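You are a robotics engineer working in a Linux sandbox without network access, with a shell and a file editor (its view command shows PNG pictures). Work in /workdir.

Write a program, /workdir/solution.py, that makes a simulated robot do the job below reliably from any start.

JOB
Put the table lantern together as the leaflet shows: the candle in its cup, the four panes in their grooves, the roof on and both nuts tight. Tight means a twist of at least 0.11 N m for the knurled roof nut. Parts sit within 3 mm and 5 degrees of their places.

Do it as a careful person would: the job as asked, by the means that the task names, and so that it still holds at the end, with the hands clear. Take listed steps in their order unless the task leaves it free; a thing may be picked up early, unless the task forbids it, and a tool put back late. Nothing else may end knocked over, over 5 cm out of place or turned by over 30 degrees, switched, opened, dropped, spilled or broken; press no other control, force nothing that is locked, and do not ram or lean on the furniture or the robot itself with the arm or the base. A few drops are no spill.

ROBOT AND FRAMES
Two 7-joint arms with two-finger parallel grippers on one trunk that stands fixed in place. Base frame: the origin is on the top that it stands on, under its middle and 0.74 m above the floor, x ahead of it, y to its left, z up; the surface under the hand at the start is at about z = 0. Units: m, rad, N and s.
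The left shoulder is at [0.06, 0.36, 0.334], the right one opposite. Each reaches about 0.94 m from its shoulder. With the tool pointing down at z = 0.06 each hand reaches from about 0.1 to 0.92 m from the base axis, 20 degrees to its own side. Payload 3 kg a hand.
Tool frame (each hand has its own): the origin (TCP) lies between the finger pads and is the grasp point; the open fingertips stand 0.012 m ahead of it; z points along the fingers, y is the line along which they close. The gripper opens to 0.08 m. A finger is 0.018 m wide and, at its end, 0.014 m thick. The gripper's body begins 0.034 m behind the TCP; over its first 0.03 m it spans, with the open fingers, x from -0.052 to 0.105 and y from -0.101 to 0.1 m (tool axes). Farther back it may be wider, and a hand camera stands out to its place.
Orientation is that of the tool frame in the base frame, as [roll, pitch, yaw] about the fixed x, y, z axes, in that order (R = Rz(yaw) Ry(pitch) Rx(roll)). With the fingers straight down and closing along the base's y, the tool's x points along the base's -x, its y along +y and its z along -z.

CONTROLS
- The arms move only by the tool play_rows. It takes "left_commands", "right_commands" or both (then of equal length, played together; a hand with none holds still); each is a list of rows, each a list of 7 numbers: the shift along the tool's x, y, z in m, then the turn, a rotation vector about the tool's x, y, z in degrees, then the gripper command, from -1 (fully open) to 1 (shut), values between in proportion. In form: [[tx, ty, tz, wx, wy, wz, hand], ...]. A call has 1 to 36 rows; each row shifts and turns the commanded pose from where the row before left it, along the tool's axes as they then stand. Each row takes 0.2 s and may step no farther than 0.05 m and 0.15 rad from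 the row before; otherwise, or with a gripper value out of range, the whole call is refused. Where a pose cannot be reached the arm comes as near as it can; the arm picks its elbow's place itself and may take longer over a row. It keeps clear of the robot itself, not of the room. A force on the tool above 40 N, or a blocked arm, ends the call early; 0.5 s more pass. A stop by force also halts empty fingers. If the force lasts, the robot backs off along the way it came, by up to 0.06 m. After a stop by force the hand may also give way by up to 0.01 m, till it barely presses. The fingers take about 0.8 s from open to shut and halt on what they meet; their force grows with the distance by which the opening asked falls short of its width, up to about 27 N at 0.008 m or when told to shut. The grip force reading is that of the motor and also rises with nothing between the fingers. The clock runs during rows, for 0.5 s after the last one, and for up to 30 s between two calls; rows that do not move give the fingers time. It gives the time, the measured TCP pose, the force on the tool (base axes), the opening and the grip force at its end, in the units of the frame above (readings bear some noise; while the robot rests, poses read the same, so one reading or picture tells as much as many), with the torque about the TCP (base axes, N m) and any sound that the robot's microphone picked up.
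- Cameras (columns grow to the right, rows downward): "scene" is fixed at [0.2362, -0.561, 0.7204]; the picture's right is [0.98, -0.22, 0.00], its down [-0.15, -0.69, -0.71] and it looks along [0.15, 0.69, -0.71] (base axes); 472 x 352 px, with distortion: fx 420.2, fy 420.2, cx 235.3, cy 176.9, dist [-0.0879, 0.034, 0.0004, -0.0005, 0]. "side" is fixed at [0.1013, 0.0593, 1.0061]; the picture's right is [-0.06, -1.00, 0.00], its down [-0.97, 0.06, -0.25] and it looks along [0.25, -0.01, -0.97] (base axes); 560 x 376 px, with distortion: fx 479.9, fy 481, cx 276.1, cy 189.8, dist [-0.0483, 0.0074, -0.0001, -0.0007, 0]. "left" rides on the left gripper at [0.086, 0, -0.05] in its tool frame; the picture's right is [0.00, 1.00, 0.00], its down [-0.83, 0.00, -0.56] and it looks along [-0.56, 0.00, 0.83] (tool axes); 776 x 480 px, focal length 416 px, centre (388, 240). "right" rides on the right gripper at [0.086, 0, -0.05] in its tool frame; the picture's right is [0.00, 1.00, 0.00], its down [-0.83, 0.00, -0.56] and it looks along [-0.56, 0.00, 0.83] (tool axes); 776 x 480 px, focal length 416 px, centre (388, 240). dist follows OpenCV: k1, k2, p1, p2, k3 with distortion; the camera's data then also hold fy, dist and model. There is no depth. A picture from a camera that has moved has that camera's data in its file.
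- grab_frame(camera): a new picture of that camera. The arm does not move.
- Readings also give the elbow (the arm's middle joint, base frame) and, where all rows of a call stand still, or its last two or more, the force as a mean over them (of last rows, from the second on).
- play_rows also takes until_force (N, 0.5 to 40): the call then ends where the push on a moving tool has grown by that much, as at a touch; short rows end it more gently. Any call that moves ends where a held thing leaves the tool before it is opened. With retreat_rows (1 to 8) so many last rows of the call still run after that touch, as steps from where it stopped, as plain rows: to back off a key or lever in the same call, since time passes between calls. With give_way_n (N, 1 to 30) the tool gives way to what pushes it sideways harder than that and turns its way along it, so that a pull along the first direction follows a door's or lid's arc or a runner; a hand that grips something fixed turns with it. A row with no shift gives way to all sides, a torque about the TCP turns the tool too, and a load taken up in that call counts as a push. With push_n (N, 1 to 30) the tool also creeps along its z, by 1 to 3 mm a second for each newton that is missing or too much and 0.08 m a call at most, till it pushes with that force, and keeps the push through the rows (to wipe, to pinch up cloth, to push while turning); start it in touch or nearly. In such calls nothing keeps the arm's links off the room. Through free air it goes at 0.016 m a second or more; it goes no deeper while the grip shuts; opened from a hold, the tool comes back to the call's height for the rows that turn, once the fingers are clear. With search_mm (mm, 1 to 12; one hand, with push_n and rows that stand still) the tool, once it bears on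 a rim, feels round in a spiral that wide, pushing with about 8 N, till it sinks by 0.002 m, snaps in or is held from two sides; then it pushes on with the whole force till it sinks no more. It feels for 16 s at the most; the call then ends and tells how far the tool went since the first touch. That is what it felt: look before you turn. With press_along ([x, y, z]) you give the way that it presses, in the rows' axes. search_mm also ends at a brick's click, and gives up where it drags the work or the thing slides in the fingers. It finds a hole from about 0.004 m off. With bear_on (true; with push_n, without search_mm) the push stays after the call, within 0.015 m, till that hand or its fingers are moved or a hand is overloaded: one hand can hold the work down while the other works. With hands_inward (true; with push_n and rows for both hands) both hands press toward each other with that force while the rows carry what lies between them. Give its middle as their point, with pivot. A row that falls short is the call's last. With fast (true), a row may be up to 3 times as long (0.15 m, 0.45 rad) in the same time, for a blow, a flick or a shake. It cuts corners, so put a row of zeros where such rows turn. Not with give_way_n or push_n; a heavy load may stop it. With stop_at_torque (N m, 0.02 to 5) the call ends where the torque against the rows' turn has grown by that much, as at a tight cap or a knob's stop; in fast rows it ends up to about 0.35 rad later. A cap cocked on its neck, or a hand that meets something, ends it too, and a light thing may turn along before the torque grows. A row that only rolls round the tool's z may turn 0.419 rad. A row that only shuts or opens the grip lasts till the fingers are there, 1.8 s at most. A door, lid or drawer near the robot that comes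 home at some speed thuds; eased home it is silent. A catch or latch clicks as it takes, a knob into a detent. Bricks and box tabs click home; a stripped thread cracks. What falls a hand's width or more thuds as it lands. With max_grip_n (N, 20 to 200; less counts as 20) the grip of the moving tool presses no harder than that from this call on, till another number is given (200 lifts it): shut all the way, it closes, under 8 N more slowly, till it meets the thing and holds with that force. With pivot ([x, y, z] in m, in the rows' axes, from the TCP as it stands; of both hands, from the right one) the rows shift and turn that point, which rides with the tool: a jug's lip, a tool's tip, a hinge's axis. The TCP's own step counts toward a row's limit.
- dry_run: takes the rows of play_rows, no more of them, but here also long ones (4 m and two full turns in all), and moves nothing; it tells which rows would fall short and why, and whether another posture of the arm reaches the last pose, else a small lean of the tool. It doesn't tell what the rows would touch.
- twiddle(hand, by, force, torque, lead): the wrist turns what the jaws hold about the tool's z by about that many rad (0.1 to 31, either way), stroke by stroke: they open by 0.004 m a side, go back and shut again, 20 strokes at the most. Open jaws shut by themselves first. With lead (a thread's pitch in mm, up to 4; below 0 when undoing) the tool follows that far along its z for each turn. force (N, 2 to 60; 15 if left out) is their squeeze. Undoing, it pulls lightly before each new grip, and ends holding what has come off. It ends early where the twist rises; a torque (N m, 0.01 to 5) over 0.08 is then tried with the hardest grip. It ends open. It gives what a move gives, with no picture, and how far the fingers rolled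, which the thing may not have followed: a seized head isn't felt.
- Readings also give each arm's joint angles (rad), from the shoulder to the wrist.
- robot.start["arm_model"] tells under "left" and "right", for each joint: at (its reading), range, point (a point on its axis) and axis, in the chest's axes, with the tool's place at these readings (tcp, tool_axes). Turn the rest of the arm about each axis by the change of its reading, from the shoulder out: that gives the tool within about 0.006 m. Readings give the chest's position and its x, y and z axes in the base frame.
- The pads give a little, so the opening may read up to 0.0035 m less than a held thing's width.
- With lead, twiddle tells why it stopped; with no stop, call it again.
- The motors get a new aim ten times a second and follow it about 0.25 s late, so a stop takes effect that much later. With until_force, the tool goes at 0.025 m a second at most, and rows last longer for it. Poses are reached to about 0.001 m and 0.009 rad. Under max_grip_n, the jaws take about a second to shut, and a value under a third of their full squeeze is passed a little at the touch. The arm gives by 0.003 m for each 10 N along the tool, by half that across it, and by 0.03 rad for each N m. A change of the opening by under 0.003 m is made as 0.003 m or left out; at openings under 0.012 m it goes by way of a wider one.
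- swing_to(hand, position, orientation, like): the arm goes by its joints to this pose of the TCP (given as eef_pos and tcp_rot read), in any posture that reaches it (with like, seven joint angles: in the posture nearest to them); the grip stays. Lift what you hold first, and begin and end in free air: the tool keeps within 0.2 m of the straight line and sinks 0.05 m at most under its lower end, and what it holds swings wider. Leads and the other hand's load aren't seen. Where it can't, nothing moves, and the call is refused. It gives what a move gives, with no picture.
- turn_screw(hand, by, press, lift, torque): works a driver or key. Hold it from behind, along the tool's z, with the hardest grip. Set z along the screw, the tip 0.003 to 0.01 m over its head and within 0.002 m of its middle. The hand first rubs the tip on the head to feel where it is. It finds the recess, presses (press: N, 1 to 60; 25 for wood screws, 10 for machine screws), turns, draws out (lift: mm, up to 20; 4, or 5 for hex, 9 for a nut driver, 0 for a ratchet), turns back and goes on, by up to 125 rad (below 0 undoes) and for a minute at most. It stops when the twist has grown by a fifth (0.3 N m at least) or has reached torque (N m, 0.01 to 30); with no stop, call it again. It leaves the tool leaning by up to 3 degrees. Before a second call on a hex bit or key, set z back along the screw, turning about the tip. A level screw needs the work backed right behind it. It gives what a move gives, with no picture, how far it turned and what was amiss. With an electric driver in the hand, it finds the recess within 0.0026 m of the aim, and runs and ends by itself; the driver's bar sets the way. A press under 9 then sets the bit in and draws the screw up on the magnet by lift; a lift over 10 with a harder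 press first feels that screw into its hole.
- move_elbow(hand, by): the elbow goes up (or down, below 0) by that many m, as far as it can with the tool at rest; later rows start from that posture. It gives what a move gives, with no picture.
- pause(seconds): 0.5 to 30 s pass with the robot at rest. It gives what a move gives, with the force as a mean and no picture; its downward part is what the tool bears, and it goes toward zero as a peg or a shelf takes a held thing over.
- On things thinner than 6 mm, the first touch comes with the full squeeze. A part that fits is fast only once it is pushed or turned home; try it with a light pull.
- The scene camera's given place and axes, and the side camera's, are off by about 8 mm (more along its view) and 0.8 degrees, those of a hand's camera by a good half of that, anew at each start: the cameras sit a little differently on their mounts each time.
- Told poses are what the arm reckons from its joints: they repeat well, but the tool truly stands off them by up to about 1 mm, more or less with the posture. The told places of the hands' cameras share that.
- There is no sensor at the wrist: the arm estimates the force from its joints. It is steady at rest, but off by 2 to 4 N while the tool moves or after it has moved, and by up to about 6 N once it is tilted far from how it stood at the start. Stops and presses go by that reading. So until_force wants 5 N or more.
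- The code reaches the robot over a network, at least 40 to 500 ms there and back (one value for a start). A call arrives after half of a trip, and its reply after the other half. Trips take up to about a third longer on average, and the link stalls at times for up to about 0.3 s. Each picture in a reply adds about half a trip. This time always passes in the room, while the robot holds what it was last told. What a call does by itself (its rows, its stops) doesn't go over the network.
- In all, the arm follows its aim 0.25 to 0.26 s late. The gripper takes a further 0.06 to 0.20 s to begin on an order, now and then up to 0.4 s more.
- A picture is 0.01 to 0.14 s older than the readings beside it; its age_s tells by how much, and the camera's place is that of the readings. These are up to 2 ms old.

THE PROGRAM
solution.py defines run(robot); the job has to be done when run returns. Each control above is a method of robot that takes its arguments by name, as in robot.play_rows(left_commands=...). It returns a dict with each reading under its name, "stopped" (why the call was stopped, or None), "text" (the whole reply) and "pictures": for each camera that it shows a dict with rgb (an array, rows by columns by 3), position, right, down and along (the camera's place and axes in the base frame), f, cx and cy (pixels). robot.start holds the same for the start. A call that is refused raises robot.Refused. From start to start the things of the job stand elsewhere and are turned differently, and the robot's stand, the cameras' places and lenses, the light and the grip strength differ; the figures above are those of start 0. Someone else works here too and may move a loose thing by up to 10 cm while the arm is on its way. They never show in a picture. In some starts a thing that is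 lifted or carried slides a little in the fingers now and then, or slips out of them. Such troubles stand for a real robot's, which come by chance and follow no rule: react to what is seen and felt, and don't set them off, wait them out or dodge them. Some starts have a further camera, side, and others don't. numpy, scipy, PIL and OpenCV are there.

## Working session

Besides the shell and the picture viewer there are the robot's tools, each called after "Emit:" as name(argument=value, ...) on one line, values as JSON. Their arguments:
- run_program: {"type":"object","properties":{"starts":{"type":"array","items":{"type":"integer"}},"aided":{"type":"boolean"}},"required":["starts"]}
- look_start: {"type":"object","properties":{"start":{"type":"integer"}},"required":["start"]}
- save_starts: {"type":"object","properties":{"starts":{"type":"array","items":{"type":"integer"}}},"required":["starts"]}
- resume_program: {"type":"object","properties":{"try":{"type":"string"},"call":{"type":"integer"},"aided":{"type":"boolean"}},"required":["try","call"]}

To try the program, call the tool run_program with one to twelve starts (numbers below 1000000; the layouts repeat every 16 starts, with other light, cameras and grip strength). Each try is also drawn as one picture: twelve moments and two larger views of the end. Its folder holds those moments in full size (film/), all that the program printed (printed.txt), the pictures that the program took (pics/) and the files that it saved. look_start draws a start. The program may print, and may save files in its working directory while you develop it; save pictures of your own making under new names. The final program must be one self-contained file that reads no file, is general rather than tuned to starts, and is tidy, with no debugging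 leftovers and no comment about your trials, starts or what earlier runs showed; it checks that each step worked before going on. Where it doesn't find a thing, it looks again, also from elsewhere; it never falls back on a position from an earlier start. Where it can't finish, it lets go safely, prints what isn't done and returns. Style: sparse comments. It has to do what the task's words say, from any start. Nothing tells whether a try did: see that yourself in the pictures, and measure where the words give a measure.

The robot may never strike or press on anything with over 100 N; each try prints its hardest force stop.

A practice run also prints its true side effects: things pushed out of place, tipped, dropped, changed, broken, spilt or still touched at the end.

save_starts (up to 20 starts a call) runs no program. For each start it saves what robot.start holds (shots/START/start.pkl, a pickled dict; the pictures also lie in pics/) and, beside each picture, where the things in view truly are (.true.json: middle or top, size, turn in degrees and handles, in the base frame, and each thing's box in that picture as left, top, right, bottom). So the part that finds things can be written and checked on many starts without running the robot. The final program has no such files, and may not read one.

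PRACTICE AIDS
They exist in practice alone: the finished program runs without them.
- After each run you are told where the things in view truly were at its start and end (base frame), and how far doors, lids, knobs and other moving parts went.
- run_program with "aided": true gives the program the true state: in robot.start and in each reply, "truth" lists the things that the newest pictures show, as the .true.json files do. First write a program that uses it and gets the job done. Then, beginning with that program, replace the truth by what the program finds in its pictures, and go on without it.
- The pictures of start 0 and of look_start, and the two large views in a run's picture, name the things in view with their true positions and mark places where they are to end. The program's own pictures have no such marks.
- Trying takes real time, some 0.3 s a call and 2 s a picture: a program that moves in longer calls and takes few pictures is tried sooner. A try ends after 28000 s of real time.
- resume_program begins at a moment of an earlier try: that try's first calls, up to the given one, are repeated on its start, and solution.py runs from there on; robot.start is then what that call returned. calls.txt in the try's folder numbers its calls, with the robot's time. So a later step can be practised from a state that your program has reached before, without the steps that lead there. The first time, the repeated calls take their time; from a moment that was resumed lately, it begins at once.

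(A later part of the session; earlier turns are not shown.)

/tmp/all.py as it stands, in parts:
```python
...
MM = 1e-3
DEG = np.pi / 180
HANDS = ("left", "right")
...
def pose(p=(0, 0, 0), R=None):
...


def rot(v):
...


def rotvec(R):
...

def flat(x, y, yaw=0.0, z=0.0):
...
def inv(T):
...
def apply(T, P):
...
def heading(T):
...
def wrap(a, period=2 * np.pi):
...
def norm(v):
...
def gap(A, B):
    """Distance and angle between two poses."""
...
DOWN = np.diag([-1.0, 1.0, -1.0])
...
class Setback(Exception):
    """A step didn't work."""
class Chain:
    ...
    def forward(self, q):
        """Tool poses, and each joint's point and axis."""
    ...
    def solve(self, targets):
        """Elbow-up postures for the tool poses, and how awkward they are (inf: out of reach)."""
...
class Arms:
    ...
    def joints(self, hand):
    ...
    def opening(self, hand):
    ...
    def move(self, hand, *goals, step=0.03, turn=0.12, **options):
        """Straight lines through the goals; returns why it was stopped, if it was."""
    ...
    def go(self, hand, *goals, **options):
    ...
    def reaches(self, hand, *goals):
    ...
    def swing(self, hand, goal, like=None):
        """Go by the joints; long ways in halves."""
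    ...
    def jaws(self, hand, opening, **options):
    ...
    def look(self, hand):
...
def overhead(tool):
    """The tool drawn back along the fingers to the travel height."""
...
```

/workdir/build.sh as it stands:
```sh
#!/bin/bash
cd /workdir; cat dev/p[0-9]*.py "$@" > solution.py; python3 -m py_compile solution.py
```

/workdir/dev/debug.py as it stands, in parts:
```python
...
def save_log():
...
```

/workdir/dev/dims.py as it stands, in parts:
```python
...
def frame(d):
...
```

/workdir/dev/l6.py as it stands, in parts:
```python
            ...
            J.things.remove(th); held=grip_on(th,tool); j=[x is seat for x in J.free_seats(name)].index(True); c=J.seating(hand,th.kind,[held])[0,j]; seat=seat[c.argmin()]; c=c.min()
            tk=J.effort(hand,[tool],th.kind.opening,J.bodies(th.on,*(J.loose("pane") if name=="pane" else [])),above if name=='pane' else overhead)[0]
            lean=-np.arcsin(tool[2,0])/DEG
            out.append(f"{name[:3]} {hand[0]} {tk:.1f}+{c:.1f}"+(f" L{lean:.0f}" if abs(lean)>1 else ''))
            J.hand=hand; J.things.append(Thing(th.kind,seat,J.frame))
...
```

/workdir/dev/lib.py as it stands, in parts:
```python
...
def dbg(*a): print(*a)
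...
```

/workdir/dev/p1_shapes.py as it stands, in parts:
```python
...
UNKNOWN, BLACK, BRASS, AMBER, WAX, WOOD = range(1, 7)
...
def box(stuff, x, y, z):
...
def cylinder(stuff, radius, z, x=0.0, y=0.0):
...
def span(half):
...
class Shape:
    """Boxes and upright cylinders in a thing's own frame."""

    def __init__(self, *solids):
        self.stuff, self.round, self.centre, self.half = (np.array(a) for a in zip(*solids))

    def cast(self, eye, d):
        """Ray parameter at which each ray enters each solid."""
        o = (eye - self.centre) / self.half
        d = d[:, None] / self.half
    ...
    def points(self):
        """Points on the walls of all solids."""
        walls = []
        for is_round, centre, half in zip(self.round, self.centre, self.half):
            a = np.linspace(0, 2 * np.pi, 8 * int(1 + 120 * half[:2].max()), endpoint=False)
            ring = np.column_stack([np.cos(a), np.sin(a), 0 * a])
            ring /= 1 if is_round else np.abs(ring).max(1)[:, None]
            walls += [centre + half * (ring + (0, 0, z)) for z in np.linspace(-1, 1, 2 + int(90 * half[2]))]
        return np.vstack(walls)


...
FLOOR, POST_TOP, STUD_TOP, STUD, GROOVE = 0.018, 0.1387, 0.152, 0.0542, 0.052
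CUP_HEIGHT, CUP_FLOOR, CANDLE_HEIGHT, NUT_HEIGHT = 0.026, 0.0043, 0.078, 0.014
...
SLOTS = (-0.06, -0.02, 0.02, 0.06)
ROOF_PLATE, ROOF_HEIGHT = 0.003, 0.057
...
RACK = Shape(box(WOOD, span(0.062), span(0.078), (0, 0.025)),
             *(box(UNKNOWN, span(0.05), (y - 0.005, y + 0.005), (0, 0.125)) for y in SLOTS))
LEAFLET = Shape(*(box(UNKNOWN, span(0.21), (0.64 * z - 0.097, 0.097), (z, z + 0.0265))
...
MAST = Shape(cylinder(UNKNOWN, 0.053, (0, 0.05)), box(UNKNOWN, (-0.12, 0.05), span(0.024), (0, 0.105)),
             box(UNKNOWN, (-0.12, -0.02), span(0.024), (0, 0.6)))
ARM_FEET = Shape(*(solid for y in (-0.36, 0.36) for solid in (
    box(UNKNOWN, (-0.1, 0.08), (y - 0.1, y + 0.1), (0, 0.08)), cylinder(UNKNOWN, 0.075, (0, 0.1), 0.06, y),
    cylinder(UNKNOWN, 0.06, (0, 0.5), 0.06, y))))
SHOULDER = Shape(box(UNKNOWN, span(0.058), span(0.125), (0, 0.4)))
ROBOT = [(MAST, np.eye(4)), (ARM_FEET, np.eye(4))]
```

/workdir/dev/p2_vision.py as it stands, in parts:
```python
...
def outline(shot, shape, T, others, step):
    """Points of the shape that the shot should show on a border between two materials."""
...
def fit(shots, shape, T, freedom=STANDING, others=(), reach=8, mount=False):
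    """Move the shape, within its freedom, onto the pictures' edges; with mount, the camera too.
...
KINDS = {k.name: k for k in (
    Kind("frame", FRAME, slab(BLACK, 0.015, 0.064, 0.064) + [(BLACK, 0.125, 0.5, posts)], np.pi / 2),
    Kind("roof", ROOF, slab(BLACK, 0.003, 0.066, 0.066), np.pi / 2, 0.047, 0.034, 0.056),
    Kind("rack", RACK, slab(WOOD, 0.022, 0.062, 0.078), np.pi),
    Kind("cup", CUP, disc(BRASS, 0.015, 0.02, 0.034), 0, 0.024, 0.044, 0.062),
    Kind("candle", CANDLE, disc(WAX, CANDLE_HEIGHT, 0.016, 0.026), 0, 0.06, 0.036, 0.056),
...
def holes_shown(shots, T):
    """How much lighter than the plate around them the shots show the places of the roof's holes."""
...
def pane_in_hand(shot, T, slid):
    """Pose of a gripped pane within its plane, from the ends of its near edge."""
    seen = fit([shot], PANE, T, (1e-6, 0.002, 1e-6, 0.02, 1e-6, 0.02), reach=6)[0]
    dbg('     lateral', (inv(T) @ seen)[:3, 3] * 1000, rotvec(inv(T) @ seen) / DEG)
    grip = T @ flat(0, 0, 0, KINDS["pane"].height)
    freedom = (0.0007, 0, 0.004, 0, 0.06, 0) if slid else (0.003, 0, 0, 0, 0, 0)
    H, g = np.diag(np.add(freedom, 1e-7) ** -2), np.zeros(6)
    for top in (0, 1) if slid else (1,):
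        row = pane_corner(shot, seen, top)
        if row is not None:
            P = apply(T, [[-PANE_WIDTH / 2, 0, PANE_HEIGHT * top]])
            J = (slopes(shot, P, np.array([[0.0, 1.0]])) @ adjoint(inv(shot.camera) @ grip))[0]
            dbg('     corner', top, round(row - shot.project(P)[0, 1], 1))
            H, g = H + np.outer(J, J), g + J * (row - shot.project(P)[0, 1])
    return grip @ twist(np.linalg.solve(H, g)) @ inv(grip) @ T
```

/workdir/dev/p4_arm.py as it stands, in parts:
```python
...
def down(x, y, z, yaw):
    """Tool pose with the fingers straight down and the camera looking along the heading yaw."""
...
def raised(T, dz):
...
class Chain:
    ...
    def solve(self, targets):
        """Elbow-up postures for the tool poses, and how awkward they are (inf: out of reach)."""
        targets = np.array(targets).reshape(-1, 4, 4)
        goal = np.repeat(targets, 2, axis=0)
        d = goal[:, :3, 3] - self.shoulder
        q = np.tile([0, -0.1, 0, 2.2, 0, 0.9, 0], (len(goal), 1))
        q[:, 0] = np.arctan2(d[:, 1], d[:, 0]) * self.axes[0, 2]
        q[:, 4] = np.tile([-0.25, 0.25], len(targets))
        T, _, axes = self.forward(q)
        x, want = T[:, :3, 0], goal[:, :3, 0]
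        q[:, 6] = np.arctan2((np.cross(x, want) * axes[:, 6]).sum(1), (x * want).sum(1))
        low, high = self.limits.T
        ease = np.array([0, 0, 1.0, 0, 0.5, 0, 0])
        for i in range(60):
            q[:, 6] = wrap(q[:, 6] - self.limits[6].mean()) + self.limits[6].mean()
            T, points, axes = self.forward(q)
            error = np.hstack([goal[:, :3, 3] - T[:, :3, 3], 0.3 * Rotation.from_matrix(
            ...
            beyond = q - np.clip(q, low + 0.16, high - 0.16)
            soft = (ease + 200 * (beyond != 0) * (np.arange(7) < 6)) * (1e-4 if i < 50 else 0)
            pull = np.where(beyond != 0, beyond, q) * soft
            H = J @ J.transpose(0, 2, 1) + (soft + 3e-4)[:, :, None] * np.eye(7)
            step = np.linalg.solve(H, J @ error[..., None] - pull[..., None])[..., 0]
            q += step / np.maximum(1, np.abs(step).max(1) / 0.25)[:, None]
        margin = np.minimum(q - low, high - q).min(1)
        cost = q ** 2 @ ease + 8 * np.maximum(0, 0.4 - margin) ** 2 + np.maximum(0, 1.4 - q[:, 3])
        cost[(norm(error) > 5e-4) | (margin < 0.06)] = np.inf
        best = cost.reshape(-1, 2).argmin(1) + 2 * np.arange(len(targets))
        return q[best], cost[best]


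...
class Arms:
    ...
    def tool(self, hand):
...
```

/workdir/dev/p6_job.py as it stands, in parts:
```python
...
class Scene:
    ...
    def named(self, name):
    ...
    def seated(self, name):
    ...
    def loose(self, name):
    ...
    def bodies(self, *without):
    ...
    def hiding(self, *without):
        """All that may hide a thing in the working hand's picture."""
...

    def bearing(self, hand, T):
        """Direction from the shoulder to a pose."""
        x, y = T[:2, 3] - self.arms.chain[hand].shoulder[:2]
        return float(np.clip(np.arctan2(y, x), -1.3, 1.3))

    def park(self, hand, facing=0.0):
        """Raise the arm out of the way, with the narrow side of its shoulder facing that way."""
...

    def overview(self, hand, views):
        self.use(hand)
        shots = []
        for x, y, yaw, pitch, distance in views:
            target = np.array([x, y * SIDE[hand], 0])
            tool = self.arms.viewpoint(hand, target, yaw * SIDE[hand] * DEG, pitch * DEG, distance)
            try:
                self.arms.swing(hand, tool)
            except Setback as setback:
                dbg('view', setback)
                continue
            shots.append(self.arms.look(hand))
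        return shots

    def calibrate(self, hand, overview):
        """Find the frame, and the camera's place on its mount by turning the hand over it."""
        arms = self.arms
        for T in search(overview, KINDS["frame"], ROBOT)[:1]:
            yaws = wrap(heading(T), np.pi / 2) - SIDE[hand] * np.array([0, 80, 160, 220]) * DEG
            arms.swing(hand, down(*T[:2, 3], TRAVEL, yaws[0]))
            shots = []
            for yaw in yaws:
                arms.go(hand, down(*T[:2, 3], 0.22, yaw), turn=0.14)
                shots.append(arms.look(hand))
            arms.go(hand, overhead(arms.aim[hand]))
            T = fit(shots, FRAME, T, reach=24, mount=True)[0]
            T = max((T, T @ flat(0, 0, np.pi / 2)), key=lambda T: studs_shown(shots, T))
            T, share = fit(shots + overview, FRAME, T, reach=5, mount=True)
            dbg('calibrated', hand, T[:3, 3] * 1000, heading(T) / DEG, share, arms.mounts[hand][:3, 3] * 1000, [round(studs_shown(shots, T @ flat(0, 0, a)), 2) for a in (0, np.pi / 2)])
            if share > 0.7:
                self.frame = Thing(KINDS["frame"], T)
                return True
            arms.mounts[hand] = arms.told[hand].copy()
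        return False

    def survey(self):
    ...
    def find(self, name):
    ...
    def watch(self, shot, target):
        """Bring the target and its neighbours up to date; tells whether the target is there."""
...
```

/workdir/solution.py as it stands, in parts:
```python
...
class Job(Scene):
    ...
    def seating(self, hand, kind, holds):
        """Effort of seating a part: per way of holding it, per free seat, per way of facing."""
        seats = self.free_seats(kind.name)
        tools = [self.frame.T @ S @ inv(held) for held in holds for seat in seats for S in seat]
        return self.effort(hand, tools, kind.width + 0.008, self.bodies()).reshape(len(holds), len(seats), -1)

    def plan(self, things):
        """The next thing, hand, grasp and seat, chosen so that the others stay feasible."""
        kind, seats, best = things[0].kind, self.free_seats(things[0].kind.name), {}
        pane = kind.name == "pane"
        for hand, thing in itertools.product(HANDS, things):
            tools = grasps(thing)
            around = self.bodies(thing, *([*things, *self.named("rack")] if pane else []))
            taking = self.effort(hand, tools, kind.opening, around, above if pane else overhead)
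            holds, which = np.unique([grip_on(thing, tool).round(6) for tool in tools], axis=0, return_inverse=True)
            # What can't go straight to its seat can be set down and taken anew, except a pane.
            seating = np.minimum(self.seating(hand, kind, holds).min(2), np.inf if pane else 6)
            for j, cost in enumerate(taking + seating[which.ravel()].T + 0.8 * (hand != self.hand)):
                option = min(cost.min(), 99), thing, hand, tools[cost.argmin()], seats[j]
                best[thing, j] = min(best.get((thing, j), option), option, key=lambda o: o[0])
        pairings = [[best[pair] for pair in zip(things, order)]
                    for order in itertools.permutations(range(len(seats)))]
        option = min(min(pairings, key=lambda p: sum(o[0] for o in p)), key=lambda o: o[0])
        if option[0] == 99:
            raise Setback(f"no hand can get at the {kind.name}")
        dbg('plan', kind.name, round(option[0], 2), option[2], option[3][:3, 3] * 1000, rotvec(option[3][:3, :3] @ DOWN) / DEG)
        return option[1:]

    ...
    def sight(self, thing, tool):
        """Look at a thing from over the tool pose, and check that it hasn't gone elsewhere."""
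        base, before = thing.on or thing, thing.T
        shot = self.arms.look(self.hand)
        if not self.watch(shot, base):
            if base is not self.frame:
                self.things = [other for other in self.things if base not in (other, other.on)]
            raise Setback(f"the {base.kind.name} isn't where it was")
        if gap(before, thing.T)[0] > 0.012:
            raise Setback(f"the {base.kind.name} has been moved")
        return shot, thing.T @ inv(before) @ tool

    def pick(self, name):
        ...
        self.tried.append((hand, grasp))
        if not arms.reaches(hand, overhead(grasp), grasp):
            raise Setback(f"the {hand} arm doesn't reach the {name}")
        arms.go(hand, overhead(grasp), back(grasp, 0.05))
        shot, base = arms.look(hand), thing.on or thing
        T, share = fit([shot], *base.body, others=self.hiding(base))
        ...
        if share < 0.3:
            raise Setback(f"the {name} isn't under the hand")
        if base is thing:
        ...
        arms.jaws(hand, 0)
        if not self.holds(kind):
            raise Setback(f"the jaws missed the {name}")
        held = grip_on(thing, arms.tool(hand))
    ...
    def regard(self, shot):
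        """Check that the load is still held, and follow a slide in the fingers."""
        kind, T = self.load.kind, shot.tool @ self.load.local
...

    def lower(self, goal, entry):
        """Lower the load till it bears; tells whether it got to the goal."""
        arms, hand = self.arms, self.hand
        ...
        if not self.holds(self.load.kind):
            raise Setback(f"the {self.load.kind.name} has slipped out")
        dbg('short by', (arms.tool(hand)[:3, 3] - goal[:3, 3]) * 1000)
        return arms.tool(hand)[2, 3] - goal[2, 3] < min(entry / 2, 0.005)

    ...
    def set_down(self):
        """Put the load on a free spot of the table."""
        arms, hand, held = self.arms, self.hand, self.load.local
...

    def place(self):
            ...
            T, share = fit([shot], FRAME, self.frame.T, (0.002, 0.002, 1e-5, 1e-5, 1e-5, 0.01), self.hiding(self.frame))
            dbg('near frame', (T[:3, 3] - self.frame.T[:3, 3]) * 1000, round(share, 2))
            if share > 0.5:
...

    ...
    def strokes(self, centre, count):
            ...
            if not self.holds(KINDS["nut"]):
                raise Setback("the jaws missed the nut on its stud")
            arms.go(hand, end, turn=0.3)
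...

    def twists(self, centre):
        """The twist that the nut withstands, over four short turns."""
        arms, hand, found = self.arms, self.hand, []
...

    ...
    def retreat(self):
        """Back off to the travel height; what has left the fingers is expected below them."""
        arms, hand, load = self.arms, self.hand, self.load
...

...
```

```bash
cd /workdir/dev && mkdir -p old/c3 && cp p*.py old/c3/ && python3 - <<'E'
import re
def sub(f, a, b):
    s=open(f).read(); assert a in s, (f,a); open(f,'w').write(s.replace(a,b))
# shapes
sub('p1_shapes.py','''    def __init__(self, *solids):
        self.stuff, self.round, self.centre, self.half = (np.array(a) for a in zip(*solids))
''','''    def __init__(self, *solids, veils=()):
        self.stuff, self.round, self.centre, self.half = (np.array(a) for a in zip(*solids, *veils))
        self.solids = solids
''')
sub('p1_shapes.py','"""Boxes and upright cylinders in a thing\'s own frame."""','"""Boxes and upright cylinders in a thing\'s own frame; veils only hide what lies behind them."""')
sub('p1_shapes.py','''        for is_round, centre, half in zip(self.round, self.centre, self.half):
            a = np.linspace(0, 2 * np.pi, 8 * int(1 + 120 * half[:2].max()), endpoint=False)''','''        for _, is_round, centre, half in self.solids:
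            a = np.linspace(0, 2 * np.pi, 8 * int(1 + 120 * max(half[:2])), endpoint=False)''')
sub('p1_shapes.py','''             *(box(UNKNOWN, span(0.05), (y - 0.005, y + 0.005), (0, 0.125)) for y in SLOTS))''','''             veils=[box(UNKNOWN, span(0.05), (y - 0.005, y + 0.005), (0, 0.125)) for y in SLOTS])''')
s=open('p1_shapes.py').read()
i=s.index('ARM_FEET')
s=s[:i]+'''ARM_FEET = Shape(*(solid for y in (-0.36, 0.36) for solid in (
    box(UNKNOWN, (-0.1, 0.08), (y - 0.1, y + 0.1), (0, 0.08)), cylinder(UNKNOWN, 0.085, (0, 0.148), 0.06, y),
    cylinder(UNKNOWN, 0.056, (0, 0.5), 0.06, y))))
ROBOT = [(MAST, np.eye(4)), (ARM_FEET, np.eye(4))]

'''
open('p1_shapes.py','w').write(s)
sub('p4_arm.py','''        goal = np.repeat(targets, 2, axis=0)
''','''        seeds = np.array([[0, -0.1, 0, 2.2, -0.25, 0.9, 0], [0, -0.1, 0, 2.2, 0.25, 0.9, 0]])
        goal = np.repeat(targets, len(seeds), axis=0)
''')
sub('p4_arm.py','''        q = np.tile([0, -0.1, 0, 2.2, 0, 0.9, 0], (len(goal), 1))
        q[:, 0] = np.arctan2(d[:, 1], d[:, 0]) * self.axes[0, 2]
        q[:, 4] = np.tile([-0.25, 0.25], len(targets))
''','''        q = np.tile(seeds, (len(targets), 1))
        q[:, 0] += np.arctan2(d[:, 1], d[:, 0]) * self.axes[0, 2]
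''')
sub('p4_arm.py','(margin < 0.06)','(margin < 0.01)')
sub('p4_arm.py','best = cost.reshape(-1, 2).argmin(1) + 2 * np.arange(len(targets))','best = cost.reshape(len(targets), -1).argmin(1) + len(seeds) * np.arange(len(targets))')
E
cat > p5_plan.py <<'E'

# ---------------------------------------------------------------- planning

TRAVEL = 0.32
SIDE = {"left": 1, "right": -1}


@dataclass(eq=False)
class Thing:
    """A thing and its pose, which is relative to the frame or the rack where it sits in one."""
    kind: Kind
    local: np.ndarray
    on: "Thing" = None

    @property
    def T(self):
        return self.on.T @ self.local if self.on else self.local

    @property
    def body(self):
        return self.kind.shape, self.T


def cloud(bodies):
    return np.vstack([np.zeros((0, 3))] + [apply(T, shape.points) for shape, T in bodies])


def clearance(tool, wrist, opening, points):
    """How near the hand and the wrist come to the points."""
    y = opening / 2
    # Columns along the fingers, in the tool frame: middle, half widths, front end.
    columns = [(0, 0, 0.023, 0.103, -0.034), (0, 0, 0.03, 0.098, -0.07), (0.0275, 0, 0.0795, 0.017, -0.043),
               (0, 0, 0.046, 0.026, -0.102), (0, -0.026, 0.038, 0.068, -0.102)]
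    for s in (-1, 1):
        columns += [(0, s * (y + 0.0075), 0.011, 0.0075, 0.012), (0, s * (y + 0.014), 0.014, 0.014, -0.012)]
    P = apply(inv(tool), points)
    P = P[(norm(P[:, :2]) < 0.22) & (P[:, 2] < 0.05)]
    outside = [np.column_stack([np.abs(P[:, :2] - c[:2]) - c[2:4], P[:, 2] - c[4]]) for c in columns]
    Q = P - apply(inv(tool), wrist)
    outside.append(np.column_stack([norm(Q[:, :2]) - 0.085, Q[:, 2] - 0.06]))
    return min((norm(np.maximum(0, d)) + np.minimum(0, d.max(1))).min(initial=0.04) for d in outside)


def tipped(tool, angle):
    return tool @ pose(R=rot((0, angle, 0)))


def above(tool):
    return raised(tool, TRAVEL - tool[2, 3])


def facing(tool):
    return np.arctan2(-tool[0, 1], tool[1, 1])


def grasps(thing):
    """Tool poses that take the thing from above, some leaning about the line the jaws close on."""
    if thing.kind.name == "pane":
        ways = itertools.product((0, 180), (0, 12), (0, 0.007))
    else:
        ways = itertools.product(range(0, 360, 15), (0, -10, 10, -20, 20, 33), (0,))
    return [tipped(thing.T @ down(0, 0, thing.kind.height + rise + min(abs(lean) * 0.00013, 0.003), turn * DEG),
                   lean * DEG) for turn, lean, rise in ways]


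def grip_on(thing, tool):
    """The thing's pose in the frame of the tool that grips it; round things face as the tool does."""
    T = thing.T if thing.kind.period else flat(*thing.T[:2, 3], facing(tool), thing.T[2, 3])
    held = inv(tool) @ T
    held[1, 3] = 0
    return held


QUARTERS = np.arange(4) * np.pi / 2
NUT_RISE = 0.0053
# Per kind its seats in the frame, and per seat the ways in which the part may face.
SEATS = {
    "cup": [[flat(0, 0, a, FLOOR) for a in QUARTERS]],
    "candle": [[flat(0, 0, a, FLOOR + CUP_FLOOR) for a in QUARTERS]],
    "pane": [[flat(0, 0, a) @ flat(0, GROOVE, b, FLOOR) for b in QUARTERS[::2]] for a in QUARTERS],
    "roof": [[flat(0, 0, a, POST_TOP) for a in QUARTERS[::2]]],
    "nut": [[flat(0, 0, a) @ flat(-STUD, -STUD, b * DEG, POST_TOP + ROOF_PLATE + NUT_RISE)
             for b in (15, 45, 75)] for a in QUARTERS[::2]]}
# How far each part travels from its first possible touch to its seat.
ENTRY = {"cup": 0.007, "candle": CUP_HEIGHT - CUP_FLOOR, "pane": POST_TOP - FLOOR,
         "roof": STUD_TOP - POST_TOP, "nut": 0.005}

E
```

```text
(no output)
```

```bash
cd /workdir/dev && python3 - <<'E'
def sub(f, a, b):
    s=open(f).read(); assert a in s, (f,a); open(f,'w').write(s.replace(a,b))
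sub('p2_vision.py','''    grip = T @ flat(0, 0, 0, KINDS["pane"].height)
''','''    grip = pose(shot.tool[:3, 3], T[:3, :3])
''')
s=open('p6_job.py').read()
i,j=s.index('    def bearing('),s.index('    def overview(')
s=s[:i]+'''    def park(self, hand, bearing=0.0):
        """Raise the arm out of the way, with the narrow side of its shoulder turned to that bearing."""
        chain = self.arms.chain[hand]
        turn = np.clip(bearing, -1.3, 1.3) * chain.axes[0, 2]
        q = np.array([turn, -0.35, -turn, 0.8, 0, 1.3, 0])
        if np.abs(self.arms.joints(hand) - q).max() > 0.15:
            self.arms.swing(hand, chain.forward(q[None])[0][0], q)

    def use(self, hand, tool=None):
        """Make room for this hand, also at that pose."""
        other = HANDS[hand == "left"]
        d = np.array([1, 0]) if tool is None else (tool[:3, 3] - self.arms.chain[other].shoulder)[:2]
        if norm(d) < 0.28:
            x, y = d - tool[:2, 1] * np.clip(d @ tool[:2, 1], -0.1, 0.1)
            self.park(other, np.arctan2(y, x))
        elif self.hand == other:
            self.park(other)
        self.hand = hand

'''+s[j:]
s=s.replace('arms.go(hand, overhead(arms.aim[hand]))','arms.go(hand, above(arms.aim[hand]))')
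open('p6_job.py','w').write(s)
E
cat > p7_work.py <<'E'

# --------------------------------------------------------------------- job

STEPS = (("cup", 1), ("candle", 1), ("pane", 4), ("roof", 1), ("nut", 2))
NUDGES = np.array([(0, 0), (0, 0), (1.2, 0), (-1.2, 0), (0, 1.2), (0, -1.2), (2.4, 0), (-2.4, 0)]) * MM
REGRIP = 8
STROKE = np.pi / 2
TIGHT = 0.11


class Job(Scene):
    def __init__(self, robot):
        super().__init__(robot)
        self.shunned, self.tight = [], []
        self.taken = self.seat = None

    def effort(self, hand, tools, opening, without=()):
        """How awkward it is to lower the hand to each of the poses (inf: it can't be done)."""
        chain = self.arms.chain[hand]
        q, cost = chain.solve([*tools, *map(above, tools)])
        cost = cost.reshape(2, -1).sum(0) + 4 * np.abs([tool[2, 0] for tool in tools])
        places = np.unique([tool[:2, 3].round(2) for tool in tools], axis=0)
        things, own = (P[norm(P[:, None, :2] - places).min(1) < 0.3] for P in (
            cloud(thing.body for thing in self.things if thing not in without), cloud(ROBOT)))
        wrists = chain.forward(q)[1][:, 5]
        for i in np.flatnonzero(np.isfinite(cost)):
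            room, own_room = (clearance(tools[i], wrists[i], opening, P) for P in (things, own))
            cost[i] += 3 * (1 - min(room, own_room) / 0.04) ** 3 if room > 0.002 else np.inf
            cost[i] += 3 * (own_room < 0.003)
            cost[i] += sum(weight for who, tool, weight in self.shunned
                           if who == hand and np.less(gap(tools[i], tool), (0.005, 0.15)).all())
        return cost

    def free_seats(self, name):
        return [seat for seat in SEATS[name]
                if all(gap(seat[0], part.local)[0] > 0.02 for part in self.seated(name))]

    def seating(self, hand, kind, holds):
        """Effort of seating a part: per way of holding it, per free seat, per way of facing."""
        seats = self.free_seats(kind.name)
        tools = [self.frame.T @ S @ inv(held) for held in holds for seat in seats for S in seat]
        return self.effort(hand, tools, kind.width + 0.008).reshape(len(holds), len(seats), -1)

    def plan(self, things):
        """The next thing, hand, grasp and seat, chosen so that the others stay feasible."""
        kind, seats, best = things[0].kind, self.free_seats(things[0].kind.name), {}
        pane = kind.name == "pane"
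        for hand, thing in itertools.product(HANDS, things):
            tools = grasps(thing)
            taking = self.effort(hand, tools, kind.opening, [*things, thing.on] if pane else [thing])
            taking += [150 * (tool[2, 3] - tools[0][2, 3]) + 0.8 * (hand != self.hand) for tool in tools]
            holds, which = np.unique([grip_on(thing, tool).round(6) for tool in tools], axis=0, return_inverse=True)
            # What can't go straight to its seat can be set down and taken anew, except a pane.
            seating = np.minimum(self.seating(hand, kind, holds).min(2), np.inf if pane else REGRIP)
            for j, cost in enumerate(taking + seating[which.ravel()].T):
                option = min(cost.min(), 99), thing, hand, tools[cost.argmin()], seats[j]
                best[thing, j] = min(best.get((thing, j), option), option, key=lambda o: o[0])
        pairings = [[best[pair] for pair in zip(things, order)]
                    for order in itertools.permutations(range(len(seats)))]
        option = min(min(pairings, key=lambda p: sum(o[0] for o in p)), key=lambda o: o[0])
        if option[0] == 99:
            raise Setback(f"no hand can get at the {kind.name}")
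        dbg('plan', kind.name, round(option[0], 2), option[2], option[3][:3, 3] * 1000, rotvec(option[3][:3, :3] @ DOWN) / DEG)
        return option[1:]

    def hover(self, hand, tool):
        """Bring the hand to the travel height over the pose, with the camera on the spot."""
        self.use(hand, tool)
        upright = down(*tool[:2, 3], TRAVEL, facing(tool))
        poses = [tipped(upright, 12 * DEG), upright, tool @ pose((0, 0, (TRAVEL - tool[2, 3]) / tool[2, 2]))]
        cost = self.arms.chain[hand].solve(poses)[1] + (0, 0.7, 1)
        self.arms.swing(hand, poses[cost.argmin()])

    def holds(self, kind):
        return abs(self.arms.opening(self.hand) - kind.width + 0.0005) < 0.002

    def sight(self, base):
        """Look at a standing thing, and check that it and its neighbours are where they were."""
        before = {thing: thing.T for thing in self.things}
        shot = self.arms.look(self.hand)
        if not self.watch(shot, base):
            if base is not self.frame:
                self.things = [other for other in self.things if base not in (other, other.on)]
            raise Setback(f"the {base.kind.name} isn't where it was")
        for thing, T in before.items():
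            if not thing.on and gap(T, thing.T)[0] > 0.012:
                raise Setback(f"the {thing.kind.name} has been moved")
        return shot

    def check_reach(self, tool, what):
        if not self.arms.reaches(self.hand, above(tool), tool):
            self.shunned.append((self.hand, tool, 10))
            raise Setback(f"the {self.hand} arm doesn't reach the {what} this way")

    def pick(self, name):
        self.find(name)
        thing, hand, grasp, self.seat = self.plan(self.loose(name))
        arms, kind, base, offset = self.arms, thing.kind, thing.on or thing, inv(thing.T) @ grasp
        self.hover(hand, grasp)
        arms.jaws(hand, kind.opening)
        shot = self.sight(base)
        if name == "roof" and holes_shown([shot], thing.T @ flat(0, 0, np.pi / 2)) > holes_shown([shot], thing.T):
            thing.local = thing.T @ flat(0, 0, np.pi / 2)
            return self.pick(name)
        grasp = thing.T @ offset
        self.check_reach(grasp, name)
        self.shunned.append((hand, grasp, 1.5))
        arms.go(hand, above(grasp), raised(grasp, 0.05))
        T, share = fit([arms.look(hand)], *base.body, others=self.hiding(base))
        dbg('near', base.kind.name, (T[:3, 3] - base.T[:3, 3]) * 1000, round(share, 2))
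        if share < 0.3:
            raise Setback(f"the {name} isn't under the hand")
        if base is thing:
            grasp, thing.local = T @ offset, T
        arms.go(hand, raised(grasp, 0.035))
        arms.go(hand, grasp, step=0.005, until_force=10)
        arms.jaws(hand, 0)
        if not self.holds(kind):
            raise Setback(f"the jaws missed the {name}")
        held = grip_on(thing, arms.tool(hand))
        if name == "pane":
            shot = arms.look(hand)
            held = inv(shot.tool) @ pane_in_hand(shot, shot.tool @ held, slid=False)
        else: arms.look(hand)  # dbg
        dbg('held', held[:3, 3] * 1000)
        self.shunned.pop()
        self.things.remove(thing)
        self.load, self.taken = Thing(kind, held), thing
        arms.go(hand, raised(grasp, 0.03), step=0.01)
        self.check_grip()
        arms.go(hand, above(grasp))

    def check_grip(self):
        if not self.holds(self.load.kind):
            raise Setback(f"the {self.load.kind.name} has slipped out")

    def regard(self, shot):
        """Check that the load is still held, and follow a slide in the fingers."""
        self.check_grip()
        kind, T = self.load.kind, shot.tool @ self.load.local
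        if kind.name == "pane":
            seen, share = pane_in_hand(shot, T, slid=True), 1
        else:
            seen, share = fit([shot], kind.shape, T, (0.002, 0.002, 0.003, 0.03, 0.03, 0.03),
                              self.bodies(), reach=14)
        dbg('regard', kind.name, (inv(T) @ seen)[:3, 3] * 1000, rotvec(inv(T) @ seen) / DEG, round(share, 2))
        if share > 0.4 and np.greater(gap(T, seen), (0.0015, 2.5 * DEG)).any():
            dbg('SLID')
            self.load.local = inv(shot.tool) @ seen

    def lower(self, goal, entry):
        """Lower the load till it bears; tells whether it got to the goal."""
        arms, hand = self.arms, self.hand
        arms.go(hand, raised(goal, entry + 0.004))
        if not arms.move(hand, raised(goal, entry - 0.005), step=0.0015, until_force=8):
            arms.move(hand, raised(goal, -0.004), step=0.004, until_force=8)
        self.check_grip()
        dbg('short by', (arms.tool(hand)[:3, 3] - goal[:3, 3]) * 1000)
        return arms.tool(hand)[2, 3] - goal[2, 3] < min(entry / 2, 0.005)

    def let_go(self, local, on=None):
        arms, hand = self.arms, self.hand
        thing = Thing(self.load.kind, local, on)
        self.things.append(thing)
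        self.load = None
        arms.jaws(hand, thing.kind.width + 0.012)
        arms.go(hand, raised(arms.aim[hand], 0.03), step=0.01)
        arms.go(hand, above(arms.aim[hand]))
        return thing

    def insert(self, base, seat, entry):
        """Put the load into a seat of the frame or the rack, feeling round where it catches."""
        arms, hand, load = self.arms, self.hand, self.load

        def goal():
            return base.T @ seat @ flat(*nudge) @ inv(load.local)

        for nudge in NUDGES:
            self.hover(hand, goal())
            self.regard(self.sight(base))
            self.check_reach(goal(), f"{load.kind.name}'s seat")
            arms.go(hand, above(goal()), raised(goal(), entry + 0.012))
            shot = arms.look(hand)
            if base is self.frame:
                T, share = fit([shot], *base.body, (0.002, 0.002, 1e-5, 1e-5, 1e-5, 0.01), self.hiding(base))
                dbg('near frame', (T[:3, 3] - base.T[:3, 3]) * 1000, round(share, 2))
                if share > 0.5:
                    base.local = T
            if load.kind.name != "pane": _ = load.local; self.regard(shot); load.local = _  # dbg
            if self.lower(goal(), entry):
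                return self.let_go(seat, base)
            arms.look(hand)  # dbg
            arms.go(hand, above(arms.aim[hand]), step=0.02)
        self.shunned.append((hand, goal(), 4))
        raise Setback(f"the {load.kind.name} doesn't go into its seat")

    def set_down(self):
        """Put the load back in its slot, or else on a free spot of the table."""
        arms, hand, held, kind = self.arms, self.hand, self.load.local, self.load.kind
        if self.taken.on in self.named("rack"):
            turn = wrap(facing(inv(self.taken.T) @ arms.aim[hand]), 2 * np.pi)
            seats = [self.taken.local @ flat(0, 0, a) for a in QUARTERS[::2]]
            cost = arms.chain[hand].solve([self.taken.on.T @ S @ inv(held) for S in seats])[1]
            return self.insert(self.taken.on, seats[cost.argmin()], 0.02)
        points = cloud(self.bodies())[:, :2]
        spots = np.array(list(itertools.product(np.arange(0.16, 0.48, 0.02), np.arange(-0.3, 0.31, 0.02))))
        room = np.array([norm(points - spot).min() for spot in spots]) - kind.shape.half[0, 0]
        score = np.minimum(room, 0.08) - 0.1 * norm(spots - (0.3, 0))
        places = [flat(*spots[i], a) for i in np.argsort(-score)[:8] for a in QUARTERS]
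        place = places[self.effort(hand, [T @ inv(held) for T in places], kind.opening).argmin()]
        goal = place @ inv(held)
        dbg('set down', place[:3, 3] * 1000)
        self.hover(hand, goal)
        self.check_reach(goal, "free spot")
        arms.go(hand, above(goal))
        if not self.lower(goal, 0.01):
            self.shunned.append((hand, goal, 10))
            raise Setback(f"the {kind.name} couldn't be set down")
        self.let_go(place)

    def place(self):
        kind = self.load.kind
        seats = self.free_seats(kind.name)
        cost = self.seating(self.hand, kind, [self.load.local])[0]
        j, k = np.unravel_index((cost + [[2 * (seat is not self.seat)] for seat in seats]).argmin(), cost.shape)
        dbg('seat', kind.name, seats[j][k][:3, 3] * 1000, round(heading(seats[j][k]) / DEG), round(cost[j, k], 2))
        if cost[j, k] > (14 if kind.name == "pane" else REGRIP):
            self.set_down()
        else:
            self.verify(self.insert(self.frame, seats[j][k], ENTRY[kind.name]))

    def verify(self, part):
        shot = self.arms.look(self.hand)
        T, share = fit([shot], *part.body, (0.003, 0.003, 1e-5, 1e-5, 1e-5, 0.03), self.hiding(part))
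        dbg('verify', part.kind.name, (inv(part.T) @ T)[:3, 3] * 1000, round(share, 2), len(outline(shot, *part.body, self.hiding(part), 5)['uv']))

    def strokes(self, centre, count):
        arms, hand = self.arms, self.hand
        start, end = (centre @ flat(0, 0, s * STROKE / 2) for s in (-1, 1))
        for _ in range(count):
            arms.go(hand, start, turn=0.4)
            arms.jaws(hand, 0)
            if not self.holds(KINDS["nut"]):
                raise Setback("the jaws missed the nut on its stud")
            arms.go(hand, end, turn=0.3)
            arms.jaws(hand, 0.028)

    def twists(self, centre):
        """The twist that the nut withstands, over four short turns."""
        arms, hand, found = self.arms, self.hand, []
        arms.go(hand, centre, turn=0.4)
        for k in range(1, 5):
            arms.jaws(hand, 0)
            arms.go(hand, centre @ flat(0, 0, 9 * k * DEG), turn=0.06)
            loaded = arms.now[hand + "_torque"][2]
            arms.jaws(hand, 0.028)
            found.append(loaded - arms.now[hand + "_torque"][2])
        dbg('twists', np.array(found))
        return sorted(found)

    def tighten(self, nut):
        arms = self.arms
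        x, y = nut.local[:2, 3]
        local = down(x, y, POST_TOP + ROOF_PLATE + 0.0168, np.arctan2(-y, -x))
        tools = [self.frame.T @ local @ flat(0, 0, a) for a in np.linspace(-STROKE, STROKE, 5) / 2]
        hand = min(HANDS, key=lambda hand: arms.chain[hand].solve(tools)[1].max() + (hand != self.hand))
        self.hover(hand, tools[2])
        arms.jaws(hand, 0.03)
        self.sight(self.frame)
        centre = self.frame.T @ local
        arms.go(hand, above(centre), raised(centre, 0.025))
        arms.look(hand)  # dbg
        arms.go(hand, centre, step=0.004, until_force=10)
        self.strokes(centre, 24)
        for _ in range(6):
            self.strokes(centre, 2)
            if self.twists(centre)[-2] > TIGHT:
                self.strokes(centre, 1)
                self.tight.append(nut)
                break
        arms.go(hand, centre, turn=0.4)
        arms.look(hand)  # dbg
        arms.go(hand, raised(centre, 0.03), step=0.01)
        arms.go(hand, above(centre))

    def retreat(self):
        """Back off to the travel height; what has left the fingers is expected below them."""
        arms, hand, load = self.arms, self.hand, self.load
        tool = arms.aim[hand] = arms.tool(hand)
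        arms.look(hand)  # dbg
        if load and not self.holds(load.kind):
            self.load = None
            T = tool @ load.local
            self.things.append(self.taken if norm((T - self.taken.T)[:2, 3]) < 0.03 else
                               Thing(load.kind, flat(*T[:2, 3], heading(T))))
        elif not load and arms.grip[hand] == 1:
            arms.jaws(hand, arms.opening(hand) + 0.014)
        if tool[2, 3] < TRAVEL - 0.01:
            arms.move(hand, above(tool), step=0.02)

    def step(self, name):
        if name == "nut" and len(self.tight) < len(self.seated("nut")):
            self.tighten(self.seated("nut")[-1])
        elif self.load:
            self.place()
        else:
            self.pick(name)

    def done(self, name):
        return len(self.tight if name == "nut" else self.seated(name))

    def assemble(self):
        self.survey()
        for name, count in STEPS:
            setbacks = 0
            while self.done(name) < count:
                try:
                    self.step(name)
                except Setback as setback:
                    print(setback)
                    dbg('SETBACK', setback)
                    setbacks += 1
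                    self.retreat()
                    if setbacks > 7:
                        raise
        self.park(self.hand)

E
cat > t9.py <<'E'
def run(robot):
    J = Job(robot)
    try:
        J.assemble()
        print('done', J.arms.now['time'])
    except Setback as e:
        dbg('GAVE UP', e); print('GAVE UP', e)
    finally:
        save_log()
E
python3 - <<'E'
s=open('/workdir/dev/l6.py').read()
a=s.index('            tk=J.effort'); b=s.index('            lean=')
s=s[:a]+"            tk=J.effort(hand,[tool],th.kind.opening,[th.on,*(J.loose('pane') if name=='pane' else [])])[0]\n"+s[b:]
s=s.replace('''+(f" L{lean:.0f}" if abs(lean)>1 else '')''','''+(f" L{lean:.0f}" if abs(lean)>1 else '')+(' S' if name=='pane' and tool[2,3]>0.117 else '')''')
open('/workdir/dev/l6.py','w').write(s)
E
(python3 l6.py 0 1 2 3 4 5 6 7 > /tmp/a.txt & python3 l6.py 8 9 10 11 12 13 14 15 > /tmp/b.txt; wait); cat /tmp/a.txt /tmp/b.txt
```

```text
0 cup r 0.4+1.7 | can l 0.0+0.3 | pan l 0.0+0.6 | pan l 0.5+0.6 | pan r 0.1+0.6 | pan r 0.3+0.6 | roo r 0.5+0.0 | nut r 0.5+1.4 | nut r 3.3+2.9 L20 10s
1 cup r 0.0+1.9 | can l 0.2+0.3 | pan l 0.6+0.6 | pan l 0.7+0.6 | pan l 2.1+0.2 S | pan r 2.2+0.4 S | roo r 0.0+0.6 | nut r 0.0+1.7 | nut l 2.2+2.0 L10 11s
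2 cup r 2.5+1.6 | can r 0.0+0.6 | pan l 0.2+0.6 | pan l 0.6+0.6 | pan l 2.0+0.2 S | pan l 4.5+0.2 S | roo l 0.2+0.0 | nut l 0.2+1.4 | nut l 3.5+2.7 L20 12s
3 cup l 0.8+1.4 | can l 0.3+0.3 | pan r 0.3+1.2 | pan r 0.8+1.1 | pan l 1.7+0.6 | pan l 1.7+0.6 | roo l 0.0+0.0 | nut l 0.2+1.4 | nut l 0.7+1.4 10s
4 cup l 0.6+1.4 | can l 0.0+0.3 | pan r 0.0+1.1 | pan r 0.2+1.0 | pan l 2.7+1.3 L-12 | pan l 3.4+1.4 L-12 | roo l 0.0+0.0 | nut l 0.0+1.4 | nut l 1.6+2.0 L10 11s
5 cup r 0.0+1.4 | can r 0.0+0.3 | roo r 0.0+0.0 | nut r 0.0+1.4 | nut r 0.0+1.4 7s
6 cup l 0.1+1.4 | can r 0.0+1.0 | pan r 0.0+0.7 | pan r 0.0+0.9 | pan r 0.1+1.7 | pan l 1.6+1.3 L-12 | roo l 0.0+0.0 | nut l 0.2+1.4 | nut r 0.0+1.7 10s
7 cup l 1.8+1.4 | can r 3.2+2.2 L-10 | pan r 0.3+0.6 | pan r 0.0+1.3 | pan l 0.1+0.6 | pan l 1.0+0.6 | roo l 0.9+0.0 | nut r 0.0+1.6 | nut l 1.9+2.0 L10 12s
8 cup r 0.4+1.5 | can r 0.0+0.5 | pan l 0.2+0.6 | pan l 0.4+0.6 | pan l 1.5+0.6 | pan l 2.0+0.2 S | roo r 0.0+0.1 | nut r 0.0+1.5 | nut r 0.1+1.6 9s
9 cup r 0.4+1.4 | can r 0.2+0.3 | roo r 0.1+0.0 | nut r 0.2+1.4 | nut r 0.3+1.4 6s
10 cup l 1.9+1.4 | can l 2.2+0.3 | pan l 0.1+0.6 | pan l 0.2+0.6 | pan l 0.5+0.6 | pan l 0.6+0.6 | roo l 1.1+0.0 | nut l 1.7+2.0 L10 | nut FAIL 12s
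11 cup r 0.4+1.8 | can r 0.1+0.8 | pan r 0.5+0.7 | pan r 0.2+1.2 | pan l 0.9+0.6 | pan l 1.4+1.5 L-12 | roo r 0.0+0.5 | nut r 0.3+1.5 | nut l 4.5+2.1 L10 11s
12 cup r 1.1+1.4 | can r 0.0+0.4 | pan l 0.0+0.6 | pan l 0.0+0.6 | pan l 0.2+0.6 | pan l 2.0+0.2 S | roo l 0.4+0.0 | nut r 0.0+1.4 | nut r 1.7+2.9 L20 11s
13 cup r 1.1+1.4 | can r 0.0+0.4 | pan l 0.0+0.6 | pan l 0.0+0.6 | pan l 0.1+0.6 | pan l 0.2+0.6 | roo l 0.2+0.0 | nut r 0.0+1.4 | nut r 3.0+2.9 L20 12s
14 cup r 0.8+1.4 | can r 0.0+0.3 | pan r 0.0+0.6 | pan r 0.2+0.6 | pan r 0.6+0.7 | pan l 0.0+0.6 | roo r 1.0+0.0 | nut r 1.1+1.4 | nut l 1.1+1.4 11s
15 cup l 1.2+1.4 | can l 0.6+0.3 | pan l 0.0+0.6 | pan l 0.0+0.6 | pan l 0.0+0.6 | pan l 0.0+0.6 | roo r 0.0+0.0 | nut r 0.1+1.4 | nut r 0.1+1.4 10s
```

```bash
cd /workdir && sed -i '/turn = wrap(facing(inv(self.taken.T)/d' dev/p7_work.py && ./build.sh dev/debug.py dev/t9.py && python3 -m pyflakes solution.py 2>/dev/null | head
```

```text
(no output)
```

Emit:
run_program(starts=[0,5,14], aided=true)

```text
start 0: the program ran to its end; ended at 433 s after 328 calls; force stops 0; side effects: glazed pane3 is still touched; picture: runs/023_start0/film.png
truly, at the start (base frame, m): candle cup middle [0.334, 0.145, 0.013], turned -138.0 degrees; lantern candle middle [0.454, 0.104, 0.039], turned 139.0 degrees; amber pane middle [0.341, -0.192, 0.065], turned -88.0 degrees; amber pane middle [0.38, -0.19, 0.065], turned -88.0 degrees; amber pane middle [0.42, -0.188, 0.065], turned -88.0 degrees; amber pane middle [0.464, -0.186, 0.065], turned -88.0 degrees; lantern roof middle [0.329, 0.342, 0.029], turned -148.0 degrees; knurled roof nut middle [0.212, 0.108, 0.007], turned -120.0 degrees; knurled roof nut middle [0.351, 0.067, 0.007], turned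 14.0 degrees; pane rack middle [0.402, -0.189, 0.013], turned -88.0 degrees; leaflet middle [0.631, 0.049, 0.133], turned -84.0 degrees; ashtray middle [0.687, 0.502, 0.018], turned -85.0 degrees; lantern frame middle [0.345, -0.032, 0.076], turned -85.0 degrees
truly, at the end (base frame, m): candle cup middle [0.344, -0.033, 0.031], turned -103.0 degrees; lantern candle middle [0.344, -0.033, 0.061], turned 39.0 degrees; amber pane middle [0.343, -0.191, 0.065], turned -87.0 degrees; amber pane middle [0.383, -0.189, 0.065], turned -87.0 degrees; amber pane middle [0.421, -0.186, 0.065], turned -87.0 degrees; amber pane middle [0.457, -0.154, 0.281], turned -88.0 degrees; lantern roof middle [0.329, 0.342, 0.029], turned -148.0 degrees; knurled roof nut middle [0.212, 0.108, 0.007], turned -120.0 degrees; knurled roof nut middle [0.351, 0.067, 0.007], turned 14.0 degrees; pane rack middle [0.403, -0.187, 0.013], turned -87.0 degrees; lantern frame middle [0.345, -0.032, 0.076], turned -85.0 degrees; leaflet middle [0.631, 0.049, 0.133], turned -84.0 degrees
the left arm stopped: fell short
the pane doesn't go into its seat
the pane doesn't go into its seat
the left arm stopped: fell short
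the left arm stopped: fell short
the left arm stopped: fell short
the left arm stopped: fell short
the left arm stopped: fell short
GAVE UP the left arm stopped: fell short

start 5: the program ran to its end; ended at 339 s after 221 calls; force stops 0; side effects: glazed roof is still touched; picture: runs/023_start5/film.png
truly, at the start (base frame, m): candle cup middle [0.138, 0.074, 0.013], turned 56.0 degrees; lantern candle middle [0.495, 0.037, 0.039], turned -14.0 degrees; amber pane middle [0.145, -0.146, 0.065], turned -101.0 degrees; amber pane middle [0.184, -0.154, 0.065], turned -101.0 degrees; amber pane middle [0.223, -0.161, 0.065], turned -101.0 degrees; amber pane middle [0.266, -0.169, 0.065], turned -101.0 degrees; lantern roof middle [0.464, 0.203, 0.029], turned 2.0 degrees; knurled roof nut middle [0.154, 0.133, 0.007], turned -108.0 degrees; knurled roof nut middle [0.247, 0.32, 0.007], turned 19.0 degrees; leaflet middle [0.697, 0.07, 0.133], turned -90.0 degrees; ashtray middle [0.724, 0.552, 0.018], turned -90.0 degrees; lantern frame middle [0.331, 0.055, 0.076], turned -90.0 degrees
truly, at the end (base frame, m): candle cup middle [0.331, 0.055, 0.031], turned -96.0 degrees; lantern candle middle [0.33, 0.056, 0.061], turned -74.0 degrees; amber pane middle [0.331, 0.107, 0.078], turned -1.0 degrees; amber pane middle [0.331, 0.003, 0.078], turned 179.0 degrees; amber pane middle [0.383, 0.055, 0.078], turned -90.0 degrees; amber pane middle [0.278, 0.055, 0.078], turned -90.0 degrees; lantern roof middle [0.328, 0.058, 0.302], turned 89.0 degrees; knurled roof nut middle [0.154, 0.133, 0.007], turned -108.0 degrees; knurled roof nut middle [0.247, 0.32, 0.007], turned 19.0 degrees; lantern frame middle [0.331, 0.055, 0.076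], turned -90.0 degrees; pane rack middle [0.205, -0.158, 0.013], turned -101.0 degrees; leaflet middle [0.697, 0.07, 0.133], turned -90.0 degrees
the frame isn't where it was
the frame isn't where it was
the frame isn't where it was
the frame isn't where it was
the frame isn't where it was
the frame isn't where it was
the frame isn't where it was
the frame isn't where it was
GAVE UP the frame isn't where it was

start 14: the program ran to its end; ended at 816 s after 619 calls; force stops 0; side effects: glazed pane0 is still touched; picture: runs/023_start14/film.png
truly, at the start (base frame, m): candle cup middle [0.468, -0.023, 0.013], turned 36.0 degrees; lantern candle middle [0.453, 0.101, 0.039], turned -173.0 degrees; amber pane middle [0.342, -0.242, 0.065], turned -81.0 degrees; amber pane middle [0.381, -0.236, 0.065], turned -81.0 degrees; amber pane middle [0.421, -0.23, 0.065], turned -81.0 degrees; amber pane middle [0.464, -0.224, 0.065], turned -81.0 degrees; lantern roof middle [0.339, 0.362, 0.029], turned 102.0 degrees; knurled roof nut middle [0.272, 0.131, 0.007], turned 9.0 degrees; knurled roof nut middle [0.262, 0.18, 0.007], turned -77.0 degrees; leaflet middle [0.656, 0.094, 0.133], turned -95.0 degrees; pane rack middle [0.403, -0.233, 0.013], turned -81.0 degrees; reserved sign middle [0.704, -0.509, 0.025], turned -90.0 degrees; lantern frame middle [0.31, -0.012, 0.076], turned -90.0 degrees
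truly, at the end (base frame, m): candle cup middle [0.31, -0.013, 0.031], turned -9.0 degrees; lantern candle middle [0.31, -0.012, 0.061], turned -67.0 degrees; amber pane middle [0.335, -0.201, 0.284], turned -86.0 degrees; amber pane middle [0.31, 0.04, 0.078], turned 0.0 degrees; amber pane middle [0.362, -0.013, 0.078], turned -90.0 degrees; amber pane middle [0.257, -0.013, 0.078], turned -90.0 degrees; lantern roof middle [0.339, 0.362, 0.029], turned 102.0 degrees; knurled roof nut middle [0.272, 0.131, 0.007], turned 9.0 degrees; knurled roof nut middle [0.262, 0.18, 0.007], turned -77.0 degrees; pane rack middle [0.398, -0.222, 0.013], turned -86.0 degrees; lantern frame middle [0.31, -0.013, 0.076], turned -90.0 degrees
the cup isn't under the hand
the cup has been moved
the pane doesn't go into its seat
the pane doesn't go into its seat
the pane doesn't go into its seat
the pane doesn't go into its seat
the left arm stopped: fell short
the left arm stopped: fell short
the left arm stopped: fell short
the left arm doesn't reach the pane's seat this way
GAVE UP the left arm doesn't reach the pane's seat this way
```

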